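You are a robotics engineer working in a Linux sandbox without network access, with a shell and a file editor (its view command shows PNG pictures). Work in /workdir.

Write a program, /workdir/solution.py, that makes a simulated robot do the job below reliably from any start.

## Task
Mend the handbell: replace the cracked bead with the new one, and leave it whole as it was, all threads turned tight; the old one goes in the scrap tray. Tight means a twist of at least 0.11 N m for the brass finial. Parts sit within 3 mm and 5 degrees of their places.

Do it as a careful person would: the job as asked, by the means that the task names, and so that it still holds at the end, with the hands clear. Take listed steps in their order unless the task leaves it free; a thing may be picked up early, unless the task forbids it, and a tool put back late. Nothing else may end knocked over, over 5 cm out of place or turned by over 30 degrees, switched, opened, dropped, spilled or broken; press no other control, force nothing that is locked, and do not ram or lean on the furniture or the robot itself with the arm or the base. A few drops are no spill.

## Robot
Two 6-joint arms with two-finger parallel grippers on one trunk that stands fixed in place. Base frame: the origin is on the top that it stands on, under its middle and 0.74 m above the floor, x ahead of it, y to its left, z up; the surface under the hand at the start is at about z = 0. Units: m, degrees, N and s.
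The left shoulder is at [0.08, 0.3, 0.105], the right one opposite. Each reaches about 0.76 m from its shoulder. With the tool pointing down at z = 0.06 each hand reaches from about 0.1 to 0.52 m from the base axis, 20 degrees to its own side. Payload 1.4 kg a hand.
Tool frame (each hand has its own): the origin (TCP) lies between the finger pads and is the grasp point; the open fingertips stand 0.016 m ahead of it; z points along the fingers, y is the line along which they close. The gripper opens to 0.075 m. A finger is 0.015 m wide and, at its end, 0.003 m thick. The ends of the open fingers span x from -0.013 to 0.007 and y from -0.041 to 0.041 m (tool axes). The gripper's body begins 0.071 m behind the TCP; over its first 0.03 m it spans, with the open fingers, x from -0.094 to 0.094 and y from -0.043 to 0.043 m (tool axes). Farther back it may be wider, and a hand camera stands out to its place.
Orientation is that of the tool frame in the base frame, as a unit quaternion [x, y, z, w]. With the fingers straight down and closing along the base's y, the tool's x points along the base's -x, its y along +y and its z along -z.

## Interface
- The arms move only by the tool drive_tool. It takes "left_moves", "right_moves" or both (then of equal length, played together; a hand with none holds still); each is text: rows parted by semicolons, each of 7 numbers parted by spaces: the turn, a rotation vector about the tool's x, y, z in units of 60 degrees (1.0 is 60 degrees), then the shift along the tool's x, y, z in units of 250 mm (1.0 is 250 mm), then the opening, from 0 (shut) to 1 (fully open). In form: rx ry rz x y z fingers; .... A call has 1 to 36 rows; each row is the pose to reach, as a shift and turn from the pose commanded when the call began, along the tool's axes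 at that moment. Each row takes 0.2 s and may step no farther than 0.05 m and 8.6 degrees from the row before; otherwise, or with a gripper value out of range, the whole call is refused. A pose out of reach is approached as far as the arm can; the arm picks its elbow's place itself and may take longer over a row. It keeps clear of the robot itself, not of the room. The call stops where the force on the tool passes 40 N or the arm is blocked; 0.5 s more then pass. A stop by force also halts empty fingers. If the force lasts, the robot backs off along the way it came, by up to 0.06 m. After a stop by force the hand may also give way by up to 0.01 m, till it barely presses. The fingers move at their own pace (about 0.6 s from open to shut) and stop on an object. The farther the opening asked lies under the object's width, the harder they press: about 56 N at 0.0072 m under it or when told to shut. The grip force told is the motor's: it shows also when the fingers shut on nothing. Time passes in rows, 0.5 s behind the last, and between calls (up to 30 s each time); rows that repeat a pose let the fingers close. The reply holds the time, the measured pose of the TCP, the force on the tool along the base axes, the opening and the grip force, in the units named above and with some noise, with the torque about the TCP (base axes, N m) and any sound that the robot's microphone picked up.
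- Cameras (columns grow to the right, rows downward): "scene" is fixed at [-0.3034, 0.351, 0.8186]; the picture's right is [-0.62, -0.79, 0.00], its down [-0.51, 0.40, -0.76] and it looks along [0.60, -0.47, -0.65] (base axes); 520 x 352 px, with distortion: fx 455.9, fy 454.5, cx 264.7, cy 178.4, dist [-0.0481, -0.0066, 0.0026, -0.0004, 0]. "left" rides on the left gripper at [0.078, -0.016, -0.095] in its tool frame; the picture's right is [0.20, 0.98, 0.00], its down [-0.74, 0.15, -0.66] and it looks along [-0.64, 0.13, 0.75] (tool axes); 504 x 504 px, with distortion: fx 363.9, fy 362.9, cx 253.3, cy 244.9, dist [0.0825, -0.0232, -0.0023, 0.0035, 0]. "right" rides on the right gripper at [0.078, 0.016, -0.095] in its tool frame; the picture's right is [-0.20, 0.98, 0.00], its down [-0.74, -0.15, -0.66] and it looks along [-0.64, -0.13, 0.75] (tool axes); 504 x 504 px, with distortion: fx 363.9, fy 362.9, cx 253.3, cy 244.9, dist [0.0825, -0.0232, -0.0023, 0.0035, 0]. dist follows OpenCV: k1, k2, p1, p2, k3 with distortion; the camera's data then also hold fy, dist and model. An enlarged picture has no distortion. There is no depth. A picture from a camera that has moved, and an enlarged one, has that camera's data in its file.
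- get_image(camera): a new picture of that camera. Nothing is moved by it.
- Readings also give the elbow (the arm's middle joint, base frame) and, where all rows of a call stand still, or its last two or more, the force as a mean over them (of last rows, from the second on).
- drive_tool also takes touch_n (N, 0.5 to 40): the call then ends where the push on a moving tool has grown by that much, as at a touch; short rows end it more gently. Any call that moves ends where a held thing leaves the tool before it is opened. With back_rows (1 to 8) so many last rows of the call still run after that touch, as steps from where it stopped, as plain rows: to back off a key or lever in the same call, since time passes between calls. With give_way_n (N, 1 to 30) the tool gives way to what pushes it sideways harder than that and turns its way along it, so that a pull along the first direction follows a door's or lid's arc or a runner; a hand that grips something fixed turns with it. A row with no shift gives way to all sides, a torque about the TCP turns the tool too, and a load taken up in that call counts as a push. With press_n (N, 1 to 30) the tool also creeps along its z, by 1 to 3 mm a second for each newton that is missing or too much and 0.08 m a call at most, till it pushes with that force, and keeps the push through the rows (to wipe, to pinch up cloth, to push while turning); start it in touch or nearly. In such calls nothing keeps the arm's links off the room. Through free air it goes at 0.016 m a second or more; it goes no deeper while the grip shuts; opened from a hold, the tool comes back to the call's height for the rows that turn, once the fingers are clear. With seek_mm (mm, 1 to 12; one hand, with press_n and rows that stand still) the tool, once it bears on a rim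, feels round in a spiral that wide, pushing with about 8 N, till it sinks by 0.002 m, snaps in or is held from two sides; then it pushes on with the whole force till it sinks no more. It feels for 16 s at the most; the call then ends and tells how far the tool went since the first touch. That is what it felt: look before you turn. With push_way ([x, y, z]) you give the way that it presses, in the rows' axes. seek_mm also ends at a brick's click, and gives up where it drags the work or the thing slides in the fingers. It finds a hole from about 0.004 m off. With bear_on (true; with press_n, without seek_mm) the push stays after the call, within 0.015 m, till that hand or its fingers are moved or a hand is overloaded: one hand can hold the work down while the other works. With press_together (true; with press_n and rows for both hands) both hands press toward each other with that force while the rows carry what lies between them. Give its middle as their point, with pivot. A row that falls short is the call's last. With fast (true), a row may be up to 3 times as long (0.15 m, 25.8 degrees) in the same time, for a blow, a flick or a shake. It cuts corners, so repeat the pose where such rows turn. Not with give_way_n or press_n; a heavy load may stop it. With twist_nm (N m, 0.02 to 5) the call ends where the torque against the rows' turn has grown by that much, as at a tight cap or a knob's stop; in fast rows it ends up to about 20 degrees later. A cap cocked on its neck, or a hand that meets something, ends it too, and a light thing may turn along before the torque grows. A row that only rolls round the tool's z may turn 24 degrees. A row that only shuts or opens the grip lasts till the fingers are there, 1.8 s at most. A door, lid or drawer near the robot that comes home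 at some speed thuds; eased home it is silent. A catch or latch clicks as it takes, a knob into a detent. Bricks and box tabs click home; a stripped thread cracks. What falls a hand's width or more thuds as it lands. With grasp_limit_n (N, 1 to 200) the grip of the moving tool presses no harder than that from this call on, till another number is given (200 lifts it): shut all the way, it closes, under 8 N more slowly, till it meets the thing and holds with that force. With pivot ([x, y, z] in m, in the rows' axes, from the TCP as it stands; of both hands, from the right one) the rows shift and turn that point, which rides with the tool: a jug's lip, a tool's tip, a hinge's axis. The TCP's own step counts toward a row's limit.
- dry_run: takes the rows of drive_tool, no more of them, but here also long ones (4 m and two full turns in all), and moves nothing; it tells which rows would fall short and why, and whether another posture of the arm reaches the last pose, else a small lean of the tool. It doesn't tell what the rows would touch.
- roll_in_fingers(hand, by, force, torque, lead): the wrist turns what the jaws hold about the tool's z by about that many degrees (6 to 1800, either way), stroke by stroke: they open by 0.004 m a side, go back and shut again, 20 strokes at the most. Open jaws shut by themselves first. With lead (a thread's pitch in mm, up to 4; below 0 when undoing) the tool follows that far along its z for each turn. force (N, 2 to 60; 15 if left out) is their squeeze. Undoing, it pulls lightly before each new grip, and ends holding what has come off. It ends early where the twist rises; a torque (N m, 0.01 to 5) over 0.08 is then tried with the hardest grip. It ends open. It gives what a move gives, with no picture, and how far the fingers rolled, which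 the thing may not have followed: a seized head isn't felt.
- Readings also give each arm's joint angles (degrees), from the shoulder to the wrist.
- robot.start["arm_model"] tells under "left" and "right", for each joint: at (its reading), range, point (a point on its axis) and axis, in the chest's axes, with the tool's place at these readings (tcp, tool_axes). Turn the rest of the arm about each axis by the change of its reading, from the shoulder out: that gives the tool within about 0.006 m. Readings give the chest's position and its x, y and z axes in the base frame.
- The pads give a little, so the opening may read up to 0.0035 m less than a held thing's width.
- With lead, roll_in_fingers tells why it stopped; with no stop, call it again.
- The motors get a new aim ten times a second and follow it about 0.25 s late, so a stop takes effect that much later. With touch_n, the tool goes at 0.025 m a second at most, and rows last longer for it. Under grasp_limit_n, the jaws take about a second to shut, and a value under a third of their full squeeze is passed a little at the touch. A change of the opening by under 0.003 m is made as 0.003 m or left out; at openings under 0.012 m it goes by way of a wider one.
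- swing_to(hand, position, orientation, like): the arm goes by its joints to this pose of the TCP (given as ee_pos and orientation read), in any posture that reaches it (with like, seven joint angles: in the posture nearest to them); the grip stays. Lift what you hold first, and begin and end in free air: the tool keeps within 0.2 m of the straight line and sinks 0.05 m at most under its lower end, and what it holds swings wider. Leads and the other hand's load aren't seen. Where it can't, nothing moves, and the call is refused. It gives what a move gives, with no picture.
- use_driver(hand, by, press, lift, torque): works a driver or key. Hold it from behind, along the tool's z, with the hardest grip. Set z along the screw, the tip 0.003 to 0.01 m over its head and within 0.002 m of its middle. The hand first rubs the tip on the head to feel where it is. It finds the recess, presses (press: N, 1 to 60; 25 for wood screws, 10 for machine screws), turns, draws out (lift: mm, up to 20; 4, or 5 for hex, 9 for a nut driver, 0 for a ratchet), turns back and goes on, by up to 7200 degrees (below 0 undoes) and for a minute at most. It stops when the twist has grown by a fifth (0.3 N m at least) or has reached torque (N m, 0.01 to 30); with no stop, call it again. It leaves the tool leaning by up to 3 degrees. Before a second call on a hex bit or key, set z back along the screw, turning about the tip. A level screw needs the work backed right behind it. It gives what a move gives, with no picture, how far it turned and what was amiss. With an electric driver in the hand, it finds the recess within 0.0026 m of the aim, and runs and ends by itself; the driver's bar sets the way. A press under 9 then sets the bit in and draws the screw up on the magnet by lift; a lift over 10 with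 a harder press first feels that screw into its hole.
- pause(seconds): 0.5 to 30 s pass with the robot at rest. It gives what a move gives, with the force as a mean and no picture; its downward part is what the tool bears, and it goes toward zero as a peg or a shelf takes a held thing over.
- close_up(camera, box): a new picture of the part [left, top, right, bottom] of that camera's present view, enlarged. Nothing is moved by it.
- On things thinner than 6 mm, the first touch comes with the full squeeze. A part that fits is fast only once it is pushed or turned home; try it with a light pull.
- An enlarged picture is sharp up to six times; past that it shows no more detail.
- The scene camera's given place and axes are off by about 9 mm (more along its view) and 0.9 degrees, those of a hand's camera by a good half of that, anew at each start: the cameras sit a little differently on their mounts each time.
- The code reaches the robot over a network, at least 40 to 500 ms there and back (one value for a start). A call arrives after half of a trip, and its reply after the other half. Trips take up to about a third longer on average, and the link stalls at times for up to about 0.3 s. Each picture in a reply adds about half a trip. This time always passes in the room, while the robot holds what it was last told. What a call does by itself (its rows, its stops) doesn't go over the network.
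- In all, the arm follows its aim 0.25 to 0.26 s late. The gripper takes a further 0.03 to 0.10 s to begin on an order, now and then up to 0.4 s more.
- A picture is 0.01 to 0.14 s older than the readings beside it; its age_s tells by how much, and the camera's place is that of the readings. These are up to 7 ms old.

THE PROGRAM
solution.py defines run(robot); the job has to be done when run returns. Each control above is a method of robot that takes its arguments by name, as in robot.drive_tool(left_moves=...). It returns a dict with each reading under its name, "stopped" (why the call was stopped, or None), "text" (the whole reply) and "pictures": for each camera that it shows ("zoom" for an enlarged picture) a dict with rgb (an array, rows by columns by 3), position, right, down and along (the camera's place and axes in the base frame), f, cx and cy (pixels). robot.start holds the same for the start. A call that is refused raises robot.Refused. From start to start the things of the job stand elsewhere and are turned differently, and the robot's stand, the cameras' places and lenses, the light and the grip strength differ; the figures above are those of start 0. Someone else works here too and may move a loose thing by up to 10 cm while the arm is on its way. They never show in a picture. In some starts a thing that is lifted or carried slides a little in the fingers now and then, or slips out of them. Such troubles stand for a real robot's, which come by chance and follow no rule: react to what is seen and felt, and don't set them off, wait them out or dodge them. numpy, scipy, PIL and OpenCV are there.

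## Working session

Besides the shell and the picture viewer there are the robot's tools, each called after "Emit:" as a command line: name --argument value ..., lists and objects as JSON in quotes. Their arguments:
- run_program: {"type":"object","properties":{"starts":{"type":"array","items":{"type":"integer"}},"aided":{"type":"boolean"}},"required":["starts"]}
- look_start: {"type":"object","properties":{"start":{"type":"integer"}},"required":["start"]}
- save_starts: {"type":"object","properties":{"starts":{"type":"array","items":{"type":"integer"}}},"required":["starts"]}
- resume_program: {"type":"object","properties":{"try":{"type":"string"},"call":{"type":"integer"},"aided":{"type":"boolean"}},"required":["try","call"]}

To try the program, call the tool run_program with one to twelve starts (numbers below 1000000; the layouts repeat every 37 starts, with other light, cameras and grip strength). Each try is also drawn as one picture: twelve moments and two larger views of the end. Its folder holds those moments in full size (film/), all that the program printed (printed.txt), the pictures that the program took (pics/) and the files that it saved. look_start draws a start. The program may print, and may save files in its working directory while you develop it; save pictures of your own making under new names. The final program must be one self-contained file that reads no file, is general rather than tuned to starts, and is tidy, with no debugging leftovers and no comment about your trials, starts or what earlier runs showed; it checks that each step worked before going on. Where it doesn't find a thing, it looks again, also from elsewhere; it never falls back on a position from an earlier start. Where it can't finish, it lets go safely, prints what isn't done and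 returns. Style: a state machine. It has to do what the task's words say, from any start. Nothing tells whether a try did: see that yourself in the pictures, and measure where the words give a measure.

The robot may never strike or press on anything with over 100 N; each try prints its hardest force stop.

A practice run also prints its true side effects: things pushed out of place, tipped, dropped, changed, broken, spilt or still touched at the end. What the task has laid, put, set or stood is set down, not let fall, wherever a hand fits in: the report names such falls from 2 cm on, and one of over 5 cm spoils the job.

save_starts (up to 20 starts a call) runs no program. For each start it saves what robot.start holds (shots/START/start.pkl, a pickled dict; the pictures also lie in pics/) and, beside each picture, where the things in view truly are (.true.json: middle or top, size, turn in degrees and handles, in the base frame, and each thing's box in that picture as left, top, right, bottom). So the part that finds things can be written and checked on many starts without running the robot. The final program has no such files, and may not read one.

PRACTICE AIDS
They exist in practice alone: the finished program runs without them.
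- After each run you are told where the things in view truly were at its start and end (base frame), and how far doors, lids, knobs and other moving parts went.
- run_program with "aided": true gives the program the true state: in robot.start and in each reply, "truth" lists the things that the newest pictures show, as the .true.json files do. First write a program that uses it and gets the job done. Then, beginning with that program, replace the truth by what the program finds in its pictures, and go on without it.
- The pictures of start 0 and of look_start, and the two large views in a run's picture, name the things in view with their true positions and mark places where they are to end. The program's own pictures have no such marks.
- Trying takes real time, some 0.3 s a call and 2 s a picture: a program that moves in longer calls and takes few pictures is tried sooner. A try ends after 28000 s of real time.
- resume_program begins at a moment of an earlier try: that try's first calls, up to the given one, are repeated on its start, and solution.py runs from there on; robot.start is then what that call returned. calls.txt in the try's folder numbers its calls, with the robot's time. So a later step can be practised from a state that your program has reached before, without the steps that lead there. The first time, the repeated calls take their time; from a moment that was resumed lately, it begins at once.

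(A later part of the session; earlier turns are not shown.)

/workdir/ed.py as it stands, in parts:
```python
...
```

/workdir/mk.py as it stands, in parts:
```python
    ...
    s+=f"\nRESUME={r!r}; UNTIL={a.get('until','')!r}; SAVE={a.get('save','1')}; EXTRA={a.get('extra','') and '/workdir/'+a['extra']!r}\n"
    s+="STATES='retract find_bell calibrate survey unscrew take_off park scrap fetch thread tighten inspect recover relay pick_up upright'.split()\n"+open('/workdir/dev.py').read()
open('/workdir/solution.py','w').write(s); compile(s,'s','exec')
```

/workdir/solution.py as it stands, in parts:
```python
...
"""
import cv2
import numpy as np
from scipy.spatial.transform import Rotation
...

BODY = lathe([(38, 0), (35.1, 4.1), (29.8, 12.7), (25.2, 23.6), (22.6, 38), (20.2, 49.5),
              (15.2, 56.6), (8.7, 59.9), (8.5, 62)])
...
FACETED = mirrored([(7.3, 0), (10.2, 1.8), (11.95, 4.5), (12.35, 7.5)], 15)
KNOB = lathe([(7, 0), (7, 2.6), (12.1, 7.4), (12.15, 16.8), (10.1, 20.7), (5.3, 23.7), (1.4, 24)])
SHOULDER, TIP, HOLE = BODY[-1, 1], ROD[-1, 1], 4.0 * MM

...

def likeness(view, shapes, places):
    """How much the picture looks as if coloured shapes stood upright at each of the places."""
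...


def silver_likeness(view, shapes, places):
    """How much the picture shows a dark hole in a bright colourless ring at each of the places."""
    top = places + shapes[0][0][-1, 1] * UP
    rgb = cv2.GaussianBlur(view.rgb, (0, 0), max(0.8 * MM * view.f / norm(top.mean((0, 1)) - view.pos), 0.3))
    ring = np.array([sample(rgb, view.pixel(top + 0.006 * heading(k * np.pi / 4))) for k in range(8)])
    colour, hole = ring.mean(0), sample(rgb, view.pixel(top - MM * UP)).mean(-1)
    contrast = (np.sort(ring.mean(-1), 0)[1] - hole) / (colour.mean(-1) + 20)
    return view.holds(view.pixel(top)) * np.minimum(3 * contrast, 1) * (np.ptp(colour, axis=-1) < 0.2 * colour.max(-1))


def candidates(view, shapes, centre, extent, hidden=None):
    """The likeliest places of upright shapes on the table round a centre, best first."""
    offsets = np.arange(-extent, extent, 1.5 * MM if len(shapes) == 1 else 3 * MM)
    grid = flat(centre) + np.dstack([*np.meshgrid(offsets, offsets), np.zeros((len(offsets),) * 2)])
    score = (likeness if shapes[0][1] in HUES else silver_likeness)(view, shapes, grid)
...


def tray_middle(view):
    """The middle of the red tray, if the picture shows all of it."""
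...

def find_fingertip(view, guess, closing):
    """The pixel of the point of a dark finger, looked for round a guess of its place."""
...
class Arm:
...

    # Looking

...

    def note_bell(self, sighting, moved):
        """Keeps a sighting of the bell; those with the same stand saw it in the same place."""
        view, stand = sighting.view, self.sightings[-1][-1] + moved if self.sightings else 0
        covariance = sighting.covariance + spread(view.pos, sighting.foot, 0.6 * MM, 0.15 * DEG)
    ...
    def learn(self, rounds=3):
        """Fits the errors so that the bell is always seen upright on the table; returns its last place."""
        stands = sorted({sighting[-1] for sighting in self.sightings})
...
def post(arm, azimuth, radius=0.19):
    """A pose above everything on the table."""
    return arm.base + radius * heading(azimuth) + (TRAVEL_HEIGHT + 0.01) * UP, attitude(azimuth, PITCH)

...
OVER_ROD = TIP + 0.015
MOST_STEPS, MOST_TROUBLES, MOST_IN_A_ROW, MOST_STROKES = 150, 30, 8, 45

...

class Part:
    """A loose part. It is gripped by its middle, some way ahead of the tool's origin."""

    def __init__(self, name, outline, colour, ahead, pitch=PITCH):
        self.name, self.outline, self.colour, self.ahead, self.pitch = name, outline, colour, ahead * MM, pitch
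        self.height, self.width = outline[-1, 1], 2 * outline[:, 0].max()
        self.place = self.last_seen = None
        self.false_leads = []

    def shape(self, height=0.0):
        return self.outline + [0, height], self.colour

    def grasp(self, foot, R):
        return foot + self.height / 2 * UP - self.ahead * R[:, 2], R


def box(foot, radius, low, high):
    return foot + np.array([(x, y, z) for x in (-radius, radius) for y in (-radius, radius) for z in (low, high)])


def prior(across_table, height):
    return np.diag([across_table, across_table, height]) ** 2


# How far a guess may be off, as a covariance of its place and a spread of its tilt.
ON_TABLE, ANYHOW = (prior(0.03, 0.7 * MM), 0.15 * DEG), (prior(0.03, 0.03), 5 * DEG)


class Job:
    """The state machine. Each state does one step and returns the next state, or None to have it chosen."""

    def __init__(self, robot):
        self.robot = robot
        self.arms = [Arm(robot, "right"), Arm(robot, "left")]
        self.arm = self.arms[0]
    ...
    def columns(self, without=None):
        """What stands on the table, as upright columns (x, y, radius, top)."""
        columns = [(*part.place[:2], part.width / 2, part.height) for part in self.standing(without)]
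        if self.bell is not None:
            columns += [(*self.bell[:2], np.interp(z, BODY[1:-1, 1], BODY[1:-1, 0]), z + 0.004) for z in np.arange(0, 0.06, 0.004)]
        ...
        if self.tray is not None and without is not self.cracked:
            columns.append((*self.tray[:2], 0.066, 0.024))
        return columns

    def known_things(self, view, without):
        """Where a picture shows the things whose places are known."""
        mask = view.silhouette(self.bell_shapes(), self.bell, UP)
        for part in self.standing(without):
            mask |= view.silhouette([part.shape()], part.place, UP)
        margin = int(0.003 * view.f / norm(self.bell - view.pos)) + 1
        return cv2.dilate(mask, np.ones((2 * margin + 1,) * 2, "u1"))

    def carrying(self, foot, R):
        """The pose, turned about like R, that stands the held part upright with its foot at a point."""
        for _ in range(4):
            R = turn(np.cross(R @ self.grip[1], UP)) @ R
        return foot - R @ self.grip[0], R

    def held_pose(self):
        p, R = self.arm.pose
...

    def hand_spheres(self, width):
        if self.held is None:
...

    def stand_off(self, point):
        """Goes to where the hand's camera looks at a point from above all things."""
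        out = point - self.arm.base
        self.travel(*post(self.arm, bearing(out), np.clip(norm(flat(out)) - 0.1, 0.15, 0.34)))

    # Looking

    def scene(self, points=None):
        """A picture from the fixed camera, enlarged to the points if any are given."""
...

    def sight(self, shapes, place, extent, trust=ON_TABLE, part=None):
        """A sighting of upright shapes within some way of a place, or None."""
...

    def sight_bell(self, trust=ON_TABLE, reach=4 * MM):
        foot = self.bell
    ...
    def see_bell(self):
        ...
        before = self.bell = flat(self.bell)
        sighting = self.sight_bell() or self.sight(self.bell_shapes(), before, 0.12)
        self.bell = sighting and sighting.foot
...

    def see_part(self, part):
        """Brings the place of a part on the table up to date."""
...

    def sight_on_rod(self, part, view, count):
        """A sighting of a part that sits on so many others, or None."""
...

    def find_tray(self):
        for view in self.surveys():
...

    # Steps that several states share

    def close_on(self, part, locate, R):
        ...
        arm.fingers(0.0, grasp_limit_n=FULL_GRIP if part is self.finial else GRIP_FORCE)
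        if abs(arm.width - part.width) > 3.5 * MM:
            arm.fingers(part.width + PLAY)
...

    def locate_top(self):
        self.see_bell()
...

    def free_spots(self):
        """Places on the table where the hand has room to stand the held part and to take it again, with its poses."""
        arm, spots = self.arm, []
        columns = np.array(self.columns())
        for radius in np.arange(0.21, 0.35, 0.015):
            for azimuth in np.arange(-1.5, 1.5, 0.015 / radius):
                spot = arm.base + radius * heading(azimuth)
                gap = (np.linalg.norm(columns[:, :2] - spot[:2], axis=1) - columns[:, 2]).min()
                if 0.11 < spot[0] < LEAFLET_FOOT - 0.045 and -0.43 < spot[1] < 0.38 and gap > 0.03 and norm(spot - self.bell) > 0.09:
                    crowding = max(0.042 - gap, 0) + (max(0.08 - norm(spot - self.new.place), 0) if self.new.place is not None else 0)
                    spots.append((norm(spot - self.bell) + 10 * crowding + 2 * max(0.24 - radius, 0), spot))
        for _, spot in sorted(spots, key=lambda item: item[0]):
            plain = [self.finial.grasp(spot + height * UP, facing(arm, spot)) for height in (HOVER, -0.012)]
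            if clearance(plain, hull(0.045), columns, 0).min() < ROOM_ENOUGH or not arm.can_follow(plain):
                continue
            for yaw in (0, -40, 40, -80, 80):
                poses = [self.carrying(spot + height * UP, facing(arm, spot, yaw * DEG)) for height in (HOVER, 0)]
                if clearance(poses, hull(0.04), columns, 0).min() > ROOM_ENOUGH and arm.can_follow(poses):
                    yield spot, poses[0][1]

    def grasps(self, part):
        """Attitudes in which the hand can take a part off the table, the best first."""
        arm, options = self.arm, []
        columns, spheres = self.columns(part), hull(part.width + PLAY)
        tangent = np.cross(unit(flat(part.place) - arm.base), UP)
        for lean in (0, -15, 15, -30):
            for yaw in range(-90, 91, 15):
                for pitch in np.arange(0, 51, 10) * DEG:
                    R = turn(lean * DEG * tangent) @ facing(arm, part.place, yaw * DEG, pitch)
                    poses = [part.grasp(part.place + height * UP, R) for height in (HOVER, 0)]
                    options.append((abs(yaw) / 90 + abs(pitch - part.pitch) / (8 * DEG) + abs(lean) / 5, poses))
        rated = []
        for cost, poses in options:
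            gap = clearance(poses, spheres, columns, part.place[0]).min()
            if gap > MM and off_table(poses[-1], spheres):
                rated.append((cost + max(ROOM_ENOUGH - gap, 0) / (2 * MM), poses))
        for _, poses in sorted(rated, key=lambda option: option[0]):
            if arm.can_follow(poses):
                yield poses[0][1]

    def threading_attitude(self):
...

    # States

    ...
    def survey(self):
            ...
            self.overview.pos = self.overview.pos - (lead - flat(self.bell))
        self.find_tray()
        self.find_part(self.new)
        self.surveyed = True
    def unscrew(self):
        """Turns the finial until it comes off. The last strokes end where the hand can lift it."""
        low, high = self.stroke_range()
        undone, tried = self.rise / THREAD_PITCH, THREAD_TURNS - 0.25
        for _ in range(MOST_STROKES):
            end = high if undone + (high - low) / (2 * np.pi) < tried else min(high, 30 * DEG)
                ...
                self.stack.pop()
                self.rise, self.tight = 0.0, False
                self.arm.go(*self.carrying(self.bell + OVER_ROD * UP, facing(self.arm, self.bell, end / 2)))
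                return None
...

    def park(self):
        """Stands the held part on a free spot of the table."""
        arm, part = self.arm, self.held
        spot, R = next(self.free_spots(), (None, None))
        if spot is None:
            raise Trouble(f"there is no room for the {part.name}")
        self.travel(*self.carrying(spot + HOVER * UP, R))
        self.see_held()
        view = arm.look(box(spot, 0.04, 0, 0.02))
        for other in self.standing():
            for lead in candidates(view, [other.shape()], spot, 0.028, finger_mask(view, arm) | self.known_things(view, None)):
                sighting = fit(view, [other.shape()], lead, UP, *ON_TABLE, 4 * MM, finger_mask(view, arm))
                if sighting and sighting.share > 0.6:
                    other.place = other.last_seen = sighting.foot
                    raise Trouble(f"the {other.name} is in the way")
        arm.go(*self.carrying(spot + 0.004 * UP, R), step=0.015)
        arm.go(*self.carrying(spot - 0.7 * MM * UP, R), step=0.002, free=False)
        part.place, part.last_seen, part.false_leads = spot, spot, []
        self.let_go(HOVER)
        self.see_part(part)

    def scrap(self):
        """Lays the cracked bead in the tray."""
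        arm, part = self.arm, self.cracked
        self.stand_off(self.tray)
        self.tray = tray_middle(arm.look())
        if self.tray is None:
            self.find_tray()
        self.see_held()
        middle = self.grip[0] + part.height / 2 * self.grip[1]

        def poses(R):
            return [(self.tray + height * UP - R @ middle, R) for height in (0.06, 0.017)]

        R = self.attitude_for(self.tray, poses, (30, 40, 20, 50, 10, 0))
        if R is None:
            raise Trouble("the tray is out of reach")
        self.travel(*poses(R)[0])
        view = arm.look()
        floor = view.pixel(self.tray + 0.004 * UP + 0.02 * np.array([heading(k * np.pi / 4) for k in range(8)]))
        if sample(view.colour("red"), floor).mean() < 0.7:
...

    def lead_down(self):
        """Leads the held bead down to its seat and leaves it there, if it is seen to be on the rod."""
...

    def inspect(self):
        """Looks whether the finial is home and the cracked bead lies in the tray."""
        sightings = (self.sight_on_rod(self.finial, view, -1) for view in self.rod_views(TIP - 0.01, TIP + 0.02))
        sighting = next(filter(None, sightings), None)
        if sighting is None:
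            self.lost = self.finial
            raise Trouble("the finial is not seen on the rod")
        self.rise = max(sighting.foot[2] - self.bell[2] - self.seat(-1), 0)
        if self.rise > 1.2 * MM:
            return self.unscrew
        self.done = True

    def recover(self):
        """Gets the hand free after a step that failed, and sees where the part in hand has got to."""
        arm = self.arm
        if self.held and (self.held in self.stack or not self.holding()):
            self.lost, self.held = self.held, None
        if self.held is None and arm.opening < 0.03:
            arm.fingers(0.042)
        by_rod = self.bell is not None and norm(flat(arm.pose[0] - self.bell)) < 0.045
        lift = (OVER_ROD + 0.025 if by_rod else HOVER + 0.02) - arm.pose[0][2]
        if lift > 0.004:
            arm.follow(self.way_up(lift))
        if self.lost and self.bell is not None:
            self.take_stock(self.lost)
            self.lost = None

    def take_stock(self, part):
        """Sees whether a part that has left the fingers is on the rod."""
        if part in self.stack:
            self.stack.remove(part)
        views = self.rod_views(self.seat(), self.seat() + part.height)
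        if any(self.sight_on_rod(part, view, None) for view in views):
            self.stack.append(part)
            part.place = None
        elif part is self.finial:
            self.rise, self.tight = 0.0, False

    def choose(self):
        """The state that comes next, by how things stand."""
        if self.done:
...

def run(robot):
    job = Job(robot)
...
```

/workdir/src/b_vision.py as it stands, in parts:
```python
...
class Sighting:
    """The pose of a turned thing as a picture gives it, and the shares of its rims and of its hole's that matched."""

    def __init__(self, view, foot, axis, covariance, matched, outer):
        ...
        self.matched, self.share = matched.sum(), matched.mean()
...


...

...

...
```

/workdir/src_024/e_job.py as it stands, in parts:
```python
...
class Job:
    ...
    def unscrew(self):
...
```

View /workdir/v/m.png

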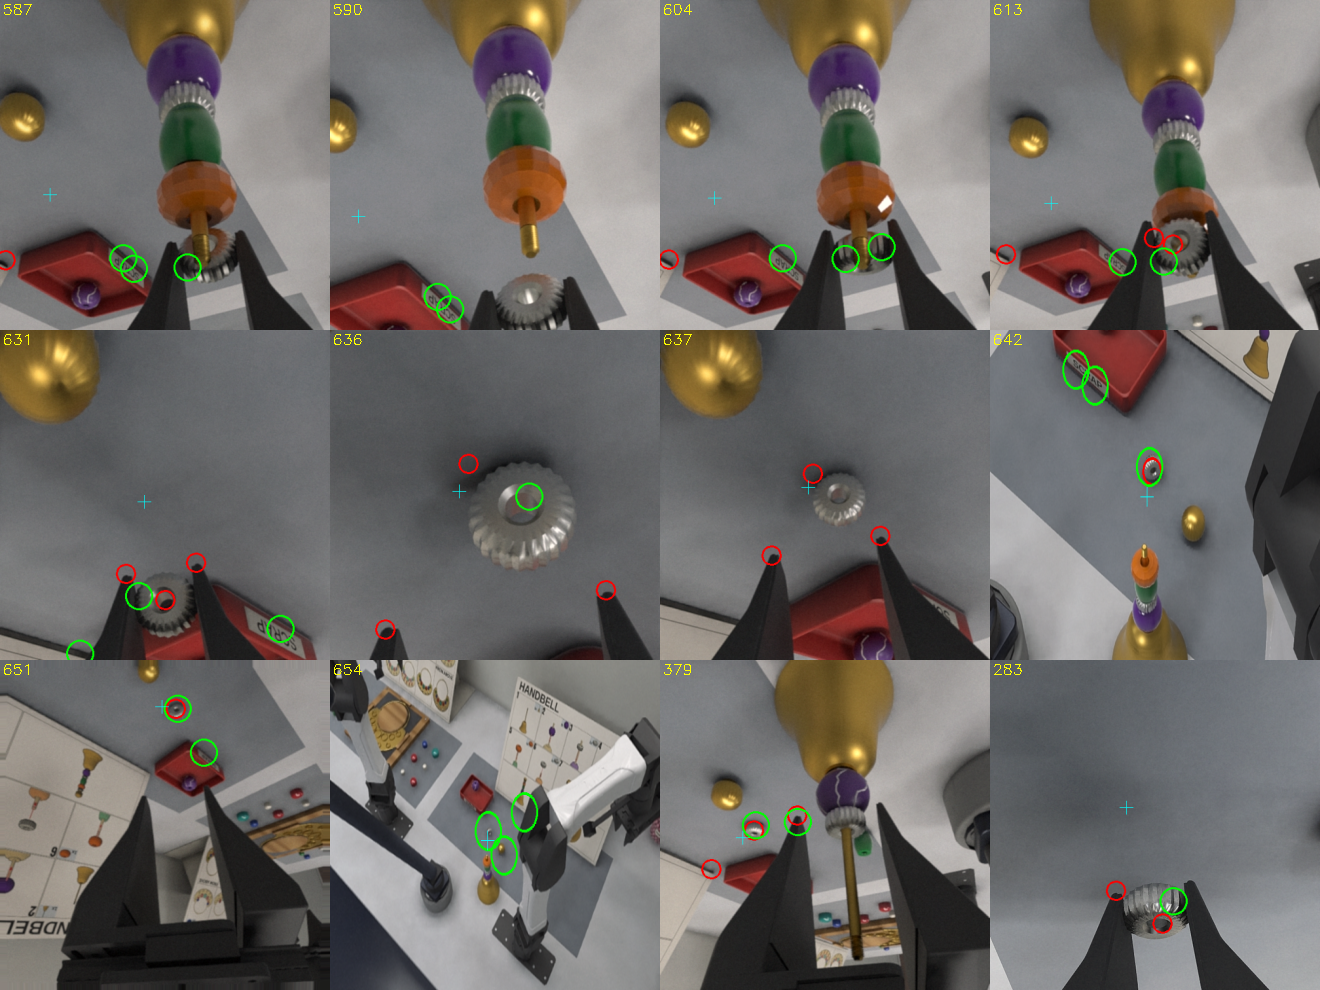

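```bash
cd /workdir && cat > p2.py <<'E'
from ed import *
# ---- vision
sub(V,'''        self.hole = self.share if outer.all() else matched[~outer].mean()
''','''        self.score = (2 * self.share + (self.share if outer.all() else matched[~outer].mean())) / 3
''')
sub(V,'''and the shares of its rims and of its hole's that matched."""''','''the share of its rims that matched, and a score that stresses its hole."""''')
sub(V,'''def fit_anyhow(view, shape, middle, shift, hidden):
    """Fits a part that may be turned any way, from a guess of its middle."""''','''def fit_anyhow(view, shape, middle, shift, hidden, on_table):
    """Fits a part that may be turned any way, from a guess of its middle."""''')
between(V,"    for k, z in enumerate(np.linspace(1, 0 if","def likeness(",'''    def foot_for(point, axis):
        return (view.on_level(view.pixel(point), resting_height(outline, axis)) if on_table else point) - outline[-1, 1] / 2 * axis

    for k, z in enumerate(np.arange(1, 0 if symmetric(outline) else -1, -0.002)):
        axis = np.sqrt(1 - z * z) * heading(k * 137.5 * DEG) + z * UP
        foot = foot_for(middle, axis)
        rim, hole = contour(outline, foot, axis, view.pos, 1.5 * MM), hole_rim(outline, foot, axis, view.pos)
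        points, outward = (np.vstack(pair) for pair in zip(rim, hole))
        pixels, count = view.pixel(points), len(rim[0])
        normals = unit(view.pixel(points + 1e-4 * outward) - pixels)
        contrast = strength(pixels, normals) - strength(pixels + 1.2 * MM * scale * normals, normals)
        scores = contrast[:, :count].mean(1) + contrast[:, count:].sum(1) / 60
        guesses.append((scores.max(), foot_for(middle + view.R[:, :2] @ shifts[scores.argmax()] / scale, axis), axis))
    guesses.sort(key=lambda guess: -guess[0])
    sightings = [fit(view, [shape], foot, axis, shift, 10 * DEG, MM, hidden) for _, foot, axis in guesses[:5]]
    return max(filter(None, sightings), key=lambda sighting: sighting.score, default=None)


def fit_part(view, shape, middle, axis, trust, reach, hidden, on_table):
    """A sighting of a part, or None. It is taken to be turned as expected, unless another way fits clearly better."""
    half = shape[0][-1, 1] / 2
    expected = fit(view, [shape], middle - half * axis, axis, *trust, reach, hidden)
    if expected and expected.score > 0.9:
        return expected
    other = fit_anyhow(view, shape, expected.foot + half * expected.axis if expected else middle, trust[0], hidden, on_table)
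    if other and other.score > max(0.78, expected.score + 0.08 if expected else 0):
        return other
    return expected if expected and expected.share > 0.58 else None


''')
between(V,'def silver_likeness(','def candidates(','''def silver_likeness(view, shapes, places):
    """How much the picture shows a colourless glittering patch with calm round it at each of the places."""
    middles = places + shapes[0][0][-1, 1] / 2 * UP
    rays, millimetre = unit(middles - view.pos), MM * view.f / norm(middles.mean((0, 1)) - view.pos)
    side = unit(np.cross(rays, UP))
    rgb = cv2.GaussianBlur(view.rgb, (0, 0), max(0.4 * millimetre, 0.6))
    step = np.hypot(*np.gradient(rgb.mean(2))) * max(millimetre, 1.5) / (rgb.mean(2) + 20)
    glitter = cv2.GaussianBlur((step / (step + 0.1) * (np.ptp(rgb, axis=2) < 0.2 * rgb.max(2))).astype("f4"), (0, 0), 1.2 * millimetre)
    ways = [np.cos(angle) * side + np.sin(angle) * np.cross(side, rays) for angle in np.arange(8) * np.pi / 4]
    inside, outside = (np.sort([sample(glitter, view.pixel(middles + radius * way)) for way in ways], 0) for radius in (0.005, 0.017))
    return view.holds(view.pixel(middles)) * 2 * (inside[1:4].mean(0) - outside[5])


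''')
between(V,'def tray_middle(','def find_fingertip(','''def find_tray(view):
    """The middle of the red tray and whether a purple bead lies in it, if the picture shows all of it."""
    mask = cv2.morphologyEx((view.colour("red") > 0.5).astype("u1"), cv2.MORPH_CLOSE, np.ones((5, 5), "u1"))
    for blob in cv2.findContours(mask, cv2.RETR_EXTERNAL, cv2.CHAIN_APPROX_NONE)[0]:
        pixels = blob[:, 0].astype(float)
        if len(pixels) < 40 or not view.holds(pixels, 1).all():
            continue
        middle, sides, _ = cv2.minAreaRect(view.on_level(pixels, 0.013)[:, :2].astype("f4"))
        if 0.065 < min(sides) < 0.135 and 0.095 < max(sides) < 0.17 and norm(middle) < 0.6:
            inside = cv2.fillConvexPoly(np.zeros_like(mask), cv2.convexHull(blob), 1) > 0
            return flat(middle), view.colour("purple")[inside].mean() > 0.008
    return None, False


''')
sub(V,'''BODY = lathe([(38''','''def symmetric(outline):
    return np.allclose(outline[:, 0], outline[::-1, 0])


def resting_height(outline, axis):
    """How high the middle of a shape lies when it rests on the table with its axis like this."""
    return (outline[:, 0] * norm(axis[:2]) - (outline[:, 1] - outline[-1, 1] / 2) * axis[2]).max()


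BODY = lathe([(38''')
sub(V,'''KNOB = lathe(''','''TRAY = lathe([(58, 0), (62, 24)])
KNOB = lathe(''')
sub(V,'''TRAY = lathe([(58, 0), (62, 24)])
''','')
sub(V,'''SHOULDER, TIP, HOLE =''','''TRAY = lathe([(62, 0), (66, 24)])
SHOULDER, TIP, HOLE =''')
# ---- arm
between(A,'    def note_bell(','        view, stand =','''    def note_standing(self, sighting, moved):
        """Keeps a sighting of a thing that stands on the table; those with the same stand saw it in the same place."""
''')
sub(A,"Fits the errors so that the bell is always seen upright on the table; returns its last place.","Fits the errors so that what was noted is always seen upright on the table; returns its last place.")
# ---- room
sub(R,'''heading(azimuth) + (TRAVEL_HEIGHT + 0.01) * UP''','''heading(azimuth) + TRAVEL_HEIGHT * UP''')
s=open(J).read().replace('note_bell','note_standing'); open(J,'w').write(s)
# ---- job
between(J,'class Part:','def box(','''class Part:
    """A loose part. It is gripped by its middle, some way ahead of the tool's origin.

    On the table, its place is where its foot would be if it were turned upright about its middle.
    """

    def __init__(self, name, outline, colour, ahead, pitch=PITCH):
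        self.name, self.outline, self.colour, self.ahead, self.pitch = name, outline, colour, ahead * MM, pitch
        self.height, self.width = outline[-1, 1], 2 * outline[:, 0].max()
        self.place, self.axis, self.last_seen, self.false_leads = None, UP, None, []
        self.misses, self.aim_off = 0, 0.0

    def shape(self, height=0.0):
        return self.outline + [0, height], self.colour

    def grasp(self, foot, R):
        return foot + self.height / 2 * UP - self.ahead * R[:, 2], R

    def axis_in_hand(self, R, axis):
        """An axis in the tool's frame. A bead has no top, so its end that is nearer to the wrist counts as such."""
        return -R.T @ axis if symmetric(self.outline) and axis @ R @ attitude(0, PITCH)[2] < 0 else R.T @ axis

    def settle(self, sighting):
        """Takes its place and axis from a sighting on the table."""
        self.place = self.last_seen = sighting.foot + self.height / 2 * (sighting.axis - UP)
        self.axis = UP if abs(sighting.axis[2]) > np.cos(28 * DEG) else sighting.axis


def upright_pitch(axis):
    """The pitch of the tool that sets an axis in its frame upright."""
    return np.arctan2(-axis[0], -axis[2])


''')
sub(J,'''ON_TABLE, ANYHOW = (prior(0.03, 0.7 * MM), 0.15 * DEG), (prior(0.03, 0.03), 5 * DEG)
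''','''ANYHOW, ON_TABLE = (prior(0.03, 0.03), 5 * DEG), (prior(0.03, 0.7 * MM), 0.15 * DEG)
JUST_SEEN, IN_HAND = (prior(2 * MM, 0.7 * MM), 0.15 * DEG), (prior(0.7 * MM, 1.5 * MM), 1.5 * DEG)
''')
sub(J,"150, 30, 8, 45","200, 40, 10, 45")
sub(J,'''        columns = [(*part.place[:2], part.width / 2, part.height) for part in self.standing(without)]
''','''        columns = [(*part.place[:2], part.width / 2, part.height) if part.axis is UP else (*part.place[:2], 0.014, 0.027)
                   for part in self.standing(without)]
''')
sub(J,"columns.append((*self.tray[:2], 0.066, 0.024))","columns.append((*self.tray[:2], *TRAY[-2]))")
between(J,'    def known_things(','    def carrying(','''    def known_things(self, view, without):
        """Where a picture shows the fingers and the things whose places are known."""
        mask = view.silhouette(self.bell_shapes(), self.bell, UP)
        for part in self.standing(without):
            mask |= view.silhouette([part.shape()], part.place + part.height / 2 * (UP - part.axis), part.axis)
        if self.tray is not None and without is not self.cracked:
            mask |= view.silhouette([(TRAY * [0.75, 1], "red")], self.tray, UP)
        if view.joints is not None:
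            mask |= finger_mask(view, self.arm)
        margin = int(0.003 * view.f / norm(self.bell - view.pos)) + 1
        return cv2.dilate(mask, np.ones((2 * margin + 1,) * 2, "u1"))

''')
between(J,'    def held_pose(','    def hand_spheres(','''    def setting(self, spot, R):
        """The pose in which the held part, turned with R, rests on a spot."""
        foot, axis = self.grip
        return spot + resting_height(self.held.outline, R @ axis) * UP - R @ (foot + self.held.height / 2 * axis), R

    def held_pose(self):
        p, R = self.arm.pose
        return p + R @ self.grip[0], R @ self.grip[1]

    def hold(self, part, middle, axis):
        p, R = self.arm.pose
        axis = part.axis_in_hand(R, axis)
        self.held, self.grip = part, (R.T @ (middle - p) - part.height / 2 * axis, axis)

''')
between(J,'    def stand_off(','    # Looking','''    def stand_off(self, point):
        """Goes to where the hand's camera looks at a point from above all things."""
        arm, out = self.arm, flat(point) - self.arm.base
        radius = np.clip(norm(out) - 0.1, 0.15, min(0.34, 0.29 / max(unit(out)[0], 0.1)))
        poses = [post(arm, bearing(out), radius + more) for more in np.arange(0, 0.05, 0.005)]
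        self.travel(*next((pose for pose in poses if arm.reaches([pose])), poses[-1]))

''')
between(J,'    def sight(self','    def sight_bell(','''    def search_bell(self, place, extent, trust=ON_TABLE):
        """A sighting of the bell within some way of a place, or None."""
        shapes = self.bell_shapes()
        view = self.arm.look(box(flat(place), extent + 0.015, 0, shapes[-1][0][-1, 1]))
        fingers = finger_mask(view, self.arm)
        sightings = (fit(view, shapes, foot, UP, *trust, 6 * MM, fingers) for foot in candidates(view, shapes, place, extent, fingers))
        return next((sighting for sighting in sightings if sighting and sighting.share > 0.55), None)

    def search_part(self, part, place, extent):
        """A sighting of a part on the table within some way of a place, or None."""
        view = self.arm.look(box(flat(place), extent + 0.02, 0, part.height))
        sightings = (fit_part(view, part.shape(), foot + part.height / 2 * UP, UP, ON_TABLE, 5 * MM, finger_mask(view, self.arm), True)
                     for foot in candidates(view, [part.shape()], place, extent, self.known_things(view, part))[:3])
        return next(filter(None, sightings), None)

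''')
s=open(J).read()
s=s.replace('self.sight(self.bell_shapes(), ','self.search_bell(')
open(J,'w').write(s)
between(J,'    def see_part(','    def sight_on_rod(','''    def see_part(self, part, trust=ON_TABLE):
        """Brings up to date where and how a part rests on the table."""
        before = flat(part.place)
        view = self.arm.look(box(before, 0.022, 0, part.height))
        middle = before + resting_height(part.outline, part.axis) * UP
        sighting = (fit_part(view, part.shape(), middle, part.axis, (trust[0], trust[1] if part.axis is UP else 5 * DEG), 4 * MM,
                             finger_mask(view, self.arm), True) or self.search_part(part, before, 0.035))
        if sighting is None:
            part.place, part.axis = None, UP
            part.false_leads.append(before)
            raise Trouble(f"the {part.name} is not where it was")
        part.settle(sighting)

    def see_held(self):
        """Brings up to date how the held part sits in the fingers."""
        part, (foot, axis) = self.held, self.held_pose()
        if not self.holding():
            raise Trouble(f"the {part.name} is not in the fingers")
        middle = foot + part.height / 2 * axis
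        view = self.arm.look(box(middle, 0.016, -0.016, 0.014))
        sighting = fit_part(view, part.shape(), middle, axis, IN_HAND, 5 * MM, finger_mask(view, self.arm), False)
        if sighting:
            self.hold(part, sighting.foot + part.height / 2 * sighting.axis, sighting.axis)

    def holding(self):
        return self.held is not None and self.arm.opening == 0 and self.arm.width > 0.6 * min(self.held.width, self.held.height)

''')
between(J,'    def find_tray(','    # Steps that several','''    def see_tray(self):
        """Brings the tray's place up to date from close by; returns whether a purple bead lies in it."""
        def poses(R):
            return [(self.tray + 0.095 * UP + 0.06 * unit(flat(R[:, 0])), R)]

        R = self.tray is not None and self.attitude_for(self.tray, poses, (20, 30, 10))
        if R is not None and R is not False:
            self.travel(*poses(R)[0])
            seen, filled = find_tray(self.arm.look())
            if seen is not None:
                self.tray = seen
                return filled
        return self.search_tray()

    def search_tray(self):
        for view in self.surveys():
            lead, filled = find_tray(view)
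            if lead is not None:
                self.stand_off(lead)
                seen, filled_too = find_tray(self.arm.look())
                self.tray = lead if seen is None else seen
                return filled or filled_too
        raise Trouble("the tray is nowhere to be seen")

    def find_part(self, part):
        """Looks for a part on the table, first round where it was last."""
        near = self.bell if part.last_seen is None else part.last_seen
        for count, view in enumerate(self.surveys(part.last_seen)):
            extent = 0.115 if count < 2 and part.last_seen is not None else 0.36
            leads = candidates(view, [part.shape()], near, extent, self.known_things(view, part))
            for lead in sorted(leads, key=lambda lead: norm(lead - near)):
                if any(norm(lead - other) < 0.015 for other in part.false_leads) or not on_bench(lead):
                    continue
                if norm(lead - self.arm.base) < 0.21:
                    part.place, part.axis = lead, UP
                    return
                self.stand_off(lead)
                sighting = self.search_part(part, lead, 0.03)
                if sighting:
                    return part.settle(sighting)
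        part.false_leads = []
        raise Trouble(f"the {part.name} is nowhere to be seen")

''')
sub(J,'''        R = self.tray is not None and self.attitude_for(self.tray, poses, (20, 30, 10))
        if R is not None and R is not False:
''','''        R = self.attitude_for(self.tray, poses, (20, 30, 10))
        if R is not None:
''')
sub(J,"        self.find_tray()\n        self.find_part(self.new)","        self.search_tray()\n        self.find_part(self.new)")
between(J,'        if abs(arm.width - part.width) > 3.5','    def locate_top(','''        sizes = [part.width] if part.axis is UP else [part.width, part.height]
        if not min(sizes) - 3.5 * MM < arm.width < max(sizes) + 3.5 * MM:
            arm.fingers(part.width + PLAY)
            raise Trouble(f"the fingers missed the {part.name}")
        (p, R), middle = arm.pose, foot + part.height / 2 * UP
        self.hold(part, middle - (middle - p) @ R[:, 1] * R[:, 1], part.axis)
        part.place, part.axis, part.false_leads, self.regrip = None, UP, [], False

''')
between(J,'    def free_spots(','    # States','''    def free_spots(self):
        """Places on the table where the hand has room to stand a part and to take it again, the best first."""
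        arm, spots = self.arm, []
        columns = np.array(self.columns())
        for radius in np.arange(0.165, 0.41, 0.015):
            for azimuth in np.arange(-1.5, 1.5, 0.015 / radius):
                spot = arm.base + radius * heading(azimuth)
                gap = (np.linalg.norm(columns[:, :2] - spot[:2], axis=1) - columns[:, 2]).min()
                if 0.11 < spot[0] < LEAFLET_FOOT - 0.045 and -0.43 < spot[1] < 0.38 and gap > 0.024 and norm(spot - self.bell) > 0.085:
                    crowding = max(0.042 - gap, 0) + (max(0.08 - norm(spot - self.new.place), 0) if self.new.place is not None else 0)
                    spots.append((norm(spot - self.bell) + 10 * crowding + 2 * max(0.24 - radius, radius - 0.34, 0), spot))
        for _, spot in sorted(spots, key=lambda item: item[0]):
            plain = [self.finial.grasp(spot + height * UP, facing(arm, spot)) for height in (HOVER, -0.012)]
            if clearance(plain, hull(0.045), columns, 0).min() > ROOM_ENOUGH and arm.can_follow(plain):
                yield spot

    def setting_down(self):
        """A free spot and the attitude in which to put the held part there: upright, or so that it rights itself.

        If the grip does not allow that, it is laid on its side, to be gripped anew.
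        """
        arm, spheres, columns, yaws = self.arm, hull(0.04), self.columns(), [0, -40, 40, -80, 80]
        spots = self.free_spots()
        nearest = list(islice(spots, 6))
        plans = [(nearest, (0, -8, 8, -15, 15), yaws), (nearest, (90, -90), yaws[::-1]), (chain(nearest, spots), (None,), yaws)]
        for spot, tilt, yaw in ((spot, *rest) for some, *turns in plans for spot in some for rest in product(*turns)):
            R = facing(arm, spot, yaw * DEG)
            if tilt is not None:
                R = self.carrying(spot, facing(arm, spot, yaw * DEG, upright_pitch(self.grip[1])))[1] @ turn([0, tilt * DEG, 0])
            poses = [self.setting(spot + height * UP, R) for height in (HOVER, 0)]
            if off_table(poses[-1], spheres) and clearance(poses, spheres, columns, 0).min() > ROOM_ENOUGH and arm.can_follow(poses):
                return spot, R
        raise Trouble(f"there is no room for the {self.held.name}")

    def grasps(self, part):
        """Attitudes in which the hand can take a part off the table, the best first. They square up to a lying part."""
        arm, options = self.arm, []
        columns, spheres = self.columns(part), hull(part.width + PLAY)
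        out, axis = flat(part.place) - arm.base, UP if part is self.cracked else part.axis
        askew = 0 if axis is UP else (bearing(axis) - bearing(out)) % (15 * DEG)
        for lean, yaw, pitch in product((0, -15, 15, -30), np.arange(-105, 91, 15) * DEG + askew,
                                        range(0, 51, 10) if axis is UP else range(-35, 51, 5)):
            R = turn(lean * DEG * np.cross(unit(out), UP)) @ facing(arm, part.place, yaw, pitch * DEG)
            poses, held = [part.grasp(part.place + height * UP, R) for height in (HOVER, 0)], part.axis_in_hand(R, axis)
            gap = clearance(poses, spheres, columns, part.place[0]).min() if off_table(poses[-1], spheres) else 0
            if gap > MM:
                options.append((abs(yaw) / (90 * DEG) + abs(lean) / 5 + abs(upright_pitch(held) - part.pitch) / (8 * DEG)
                                + 30 * max(abs(held[1]) - 0.1, 0) + max(ROOM_ENOUGH - gap, 0) / (2 * MM), poses))
        options = (poses for _, poses in sorted(options, key=lambda option: option[0]) if arm.reaches(poses))
        return (poses[0][1] for poses in islice(options, 60) if arm.can_follow(poses))

    def threading_attitude(self):
        """The attitude in which the held part can go down the rod, or None if it must be gripped anew."""
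        def poses(R):
            return [self.carrying(self.bell + height * UP, R) for height in (OVER_ROD, self.seat())]

        if self.held is self.finial and self.grip[1] @ attitude(0, TURNING_PITCH)[2] < np.cos(13 * DEG):
            return None
        return self.attitude_for(self.bell, poses) if 3 * DEG < upright_pitch(self.grip[1]) < 42 * DEG else None

''')
between(J,'    def park(self)','    def lead_down(','''    def park(self):
        """Puts the held part on a free spot of the table."""
        arm, part = self.arm, self.held
        spot, R = self.setting_down()
        self.travel(*self.setting(spot + HOVER * UP, R))
        before = self.grip[1]
        self.see_held()
        if before @ self.grip[1] < np.cos(8 * DEG):
            raise Trouble(f"the {part.name} has turned in the fingers")
        view = arm.look(box(spot, 0.04, 0, 0.02))
        for other in self.standing():
            for lead in candidates(view, [other.shape()], spot, 0.028, self.known_things(view, None) | self.held_mask(view)):
                sighting = fit(view, [other.shape()], lead, UP, *ON_TABLE, 4 * MM, finger_mask(view, arm))
                if sighting and sighting.share > 0.6:
                    other.settle(sighting)
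                    raise Trouble(f"the {other.name} is in the way")
        arm.go(*self.setting(spot + 0.004 * UP, R), step=0.015)
        arm.go(*self.setting(spot - 0.7 * MM * UP, R), step=0.002, free=False)
        foot, axis = self.held_pose()
        part.place = part.last_seen = flat(foot + part.height / 2 * axis)
        self.let_go(HOVER)
        if axis[2] > np.cos(5 * DEG):
            self.learn_level(part)
        self.see_part(part)

    def learn_level(self, part):
        """A part that has just been stood at a known spot shows how high the hand truly is there."""
        view = self.arm.look(box(part.place, 0.022, 0, part.height))
        sighting = fit(view, [part.shape()], part.place, UP, prior(0.5 * MM, 4 * MM), 3 * DEG, 4 * MM, finger_mask(view, self.arm))
        if sighting and sighting.score > 0.75 and abs(sighting.foot[2]) < 5 * MM:
            self.arm.note_standing(sighting, moved=True)
            self.arm.learn()

    def scrap(self):
        """Lays the cracked bead in the tray."""
        arm, part = self.arm, self.cracked

        def poses(R):
            return [self.setting(self.tray + height * UP, R) for height in (0.045, 0.004)]

        self.see_tray()
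        self.see_held()
        R = self.attitude_for(self.tray, poses, (30, 40, 20, 50, 10, 0))
        if R is None:
            raise Trouble("the tray is out of reach")
        self.travel(*poses(R)[0])
        view = arm.look()
        floor = view.pixel(self.tray + 0.004 * UP + 0.02 * np.array([heading(k * np.pi / 4) for k in range(8)]))
        if sample(view.colour("red"), floor).mean() < 0.7:
            raise Trouble("the tray is not where it was")
        arm.go(*poses(R)[1], step=0.008, free=False)
        part.last_seen = self.tray
        self.let_go(0.05)
        self.scrapped = self.see_tray()

    def fetch(self):
        """Takes the part that is needed next off the table."""
        arm, part = self.arm, self.wanted[len(self.stack)] if self.scrapped else self.cracked
        if part is self.cracked and self.see_tray():
            part.place, self.scrapped = None, True
            return None
        if part.place is None:
            self.find_part(part)
        place, axis = part.place, part.axis
        for R in self.grasps(part):
            with suppress(Trouble):
                self.travel(*part.grasp(place + HOVER * UP, R), part.width + PLAY)
                break
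        else:
            part.false_leads.append(place)
            part.place, part.axis = None, UP
            raise Trouble(f"the {part.name} is out of reach")
        self.see_part(part)
        if norm(part.place - place) > 0.008 or abs(part.axis @ axis) < np.cos(15 * DEG):
            raise Trouble(f"the {part.name} is not as it was")

        def locate():
            self.see_part(part, JUST_SEEN)
            return part.place

        arm.follow([part.grasp(part.place + height * UP, R) for height in np.linspace(HOVER, 0, 5)], free=False)
        self.close_on(part, locate, R)
        arm.rise(HOVER, step=0.012)
        self.see_held()

    def thread(self):
        """Sets the held part on the rod's tip. If it misses, the way that the tip has tilted it tells where to aim next."""
        arm, part, R = self.arm, self.held, self.threading_attitude()
        if R is None or self.regrip:
            return self.park
        self.travel(*self.carrying(self.bell + OVER_ROD * UP, R))
        self.see_held()
        if self.held_pose()[1][2] < np.cos(8 * DEG):
            raise Trouble(f"the {part.name} has turned in the fingers")
        self.see_bell()
        part.last_seen, outward = self.bell, -unit(flat(R[:, 0]))
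        tip = self.bell + TIP * UP + part.aim_off * outward
        arm.settle(*self.carrying(tip + 0.004 * UP, R), 0.7 * MM, step=0.006)
        short = arm.go(*self.carrying(tip - (0.003 if part is self.finial else 0.006) * UP, R), step=0.003, free=False)[2]
        self.see_held()
        if short < 2 * MM and self.held_pose()[1][2] > np.cos(12 * DEG):
            if self.start_thread() if part is self.finial else self.lead_down():
                return None
        arm.go(flat(arm.pose[0]) + self.carrying(tip + 0.012 * UP, R)[0][2] * UP, arm.pose[1], step=0.008, free=False)
        self.see_held()
        part.misses, tilt = part.misses + 1, self.held_pose()[1] @ outward
        searching = (0, 2.2, -2.2, 4.4, -4.4)[part.misses % 5] * MM
        part.aim_off = part.aim_off - 2.2 * MM * np.sign(tilt) if abs(tilt) > np.sin(8 * DEG) else searching
        self.regrip = part.misses % 3 == 0
        raise Trouble(f"the {part.name} does not go on the rod")

''')
sub(J,'''    def carrying(self''','''    def held_mask(self, view):
        return view.silhouette([self.held.shape()], *self.held_pose())

    def carrying(self''')
between(J,'    def inspect(','def run(robot)','''    def inspect(self):
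        """Looks whether every bead is in its place, the finial is home and the cracked bead lies in the tray."""
        sightings = (self.sight_on_rod(self.finial, view, -1) for view in self.rod_views(TIP - 0.01, TIP + 0.02))
        sighting = next(filter(None, sightings), None)
        if sighting is None:
            self.lost = self.finial
            raise Trouble("the finial is not seen on the rod")
        self.rise = max(sighting.foot[2] - self.bell[2] - self.seat(-1), 0)
        if self.rise > 1.2 * MM:
            return self.unscrew
        self.done = self.scrapped = self.see_tray()

    def recover(self):
        """Gets the hand free after a step that failed."""
        arm = self.arm
        if self.held and (self.held in self.stack or not self.holding()):
            self.lost, self.held = self.held, None
            self.lost.last_seen = flat(arm.pose[0])
        if self.held is None and arm.opening < 0.03:
            arm.fingers(0.042)
        by_rod = self.bell is not None and norm(flat(arm.pose[0] - self.bell)) < 0.045
        lift = (OVER_ROD + 0.025 if by_rod else HOVER + 0.02) - arm.pose[0][2]
        if lift > 0.004:
            arm.follow(self.way_up(lift))

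    def take_stock(self):
        """Sees whether a part that has left the fingers is on the rod, or else where on the table."""
        part = self.lost
        if part in self.stack:
            self.stack.remove(part)
        views = self.rod_views(self.seat(), self.seat() + part.height)
        on_rod = norm(part.last_seen - self.bell) < 0.085 and any(self.sight_on_rod(part, view, None) for view in views)
        self.lost = part.place = None
        if on_rod:
            self.stack.append(part)
            return
        if part is self.finial:
            self.rise, self.tight = 0.0, False
        if part is not self.cracked:
            self.find_part(part)

    def choose(self):
        """The state that comes next, by how things stand."""
        if self.done:
            return None
        if self.bell is None:
            return self.find_bell
        if not self.surveyed:
            return self.survey if len(self.arm.sightings) > 3 else self.calibrate
        if self.lost:
            return self.take_stock
        if self.held is self.cracked:
            return self.scrap
        if self.held and self.held not in self.stack:
            return self.thread if self.scrapped and self.held is self.wanted[len(self.stack)] else self.park
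        if self.cracked in self.stack:
            return self.unscrew if self.stack[-1] is self.finial else self.take_off
        if self.stack != self.wanted or not self.scrapped:
            return self.fetch
        return self.inspect if self.tight else self.tighten

    def wind_up(self):
        """Puts down what is still held, takes the hand clear and tells what is not done."""
        for step in [self.rest] if self.done else [self.recover, self.park] * 2 + [self.recover, self.rest]:
            if self.held or step != self.park:
                with suppress(Trouble, self.robot.Refused):
                    step()
        undone = [f"the {part.name} is not on the rod" for part in self.wanted if part not in self.stack]
        undone += ["the finial is not tight"] * (not self.tight) + ["the cracked bead is not in the tray"] * (not self.scrapped)
        print("The bell is mended." if self.done else "Not done: " + ("; ".join(undone) or "the last check") + ".")

    def run(self, state):
        for _ in range(MOST_STEPS):
            if state is None:
                break
            progress = len(self.stack), self.scrapped, self.surveyed
            try:
                state = state() or self.choose()
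            except (Trouble, self.robot.Refused) as trouble:
                self.troubles, self.in_a_row = self.troubles + 1, self.in_a_row + 1
                if self.troubles > MOST_TROUBLES or self.in_a_row > MOST_IN_A_ROW:
                    print(f"Giving up: {trouble}.")
                    break
                state = self.recover
            if progress != (len(self.stack), self.scrapped, self.surveyed):
                self.in_a_row = 0
        self.wind_up()


''')
sub(J,'''        low, high = self.stroke_range()
        undone, tried''','''        low, high = self.stroke_range()
        self.finial.last_seen, self.tight = self.bell, False
        undone, tried''')
sub(J,"                self.rise, self.tight = 0.0, False\n                self.arm.go","                self.rise = 0.0\n                self.arm.go")
sub(G,'''import cv2
''','''from contextlib import suppress
from itertools import chain, islice, product

import cv2
''')
E
python p2.py && grep -n "tray_middle\|\.hole\|self.sight(" src/*.py; sed -i 's/recover relay pick_up upright/recover take_stock/' mk.py; python mk.py && python -m pyflakes solution.py 2>&1 | head
```

```text
python3.13: No module named pyflakes
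```

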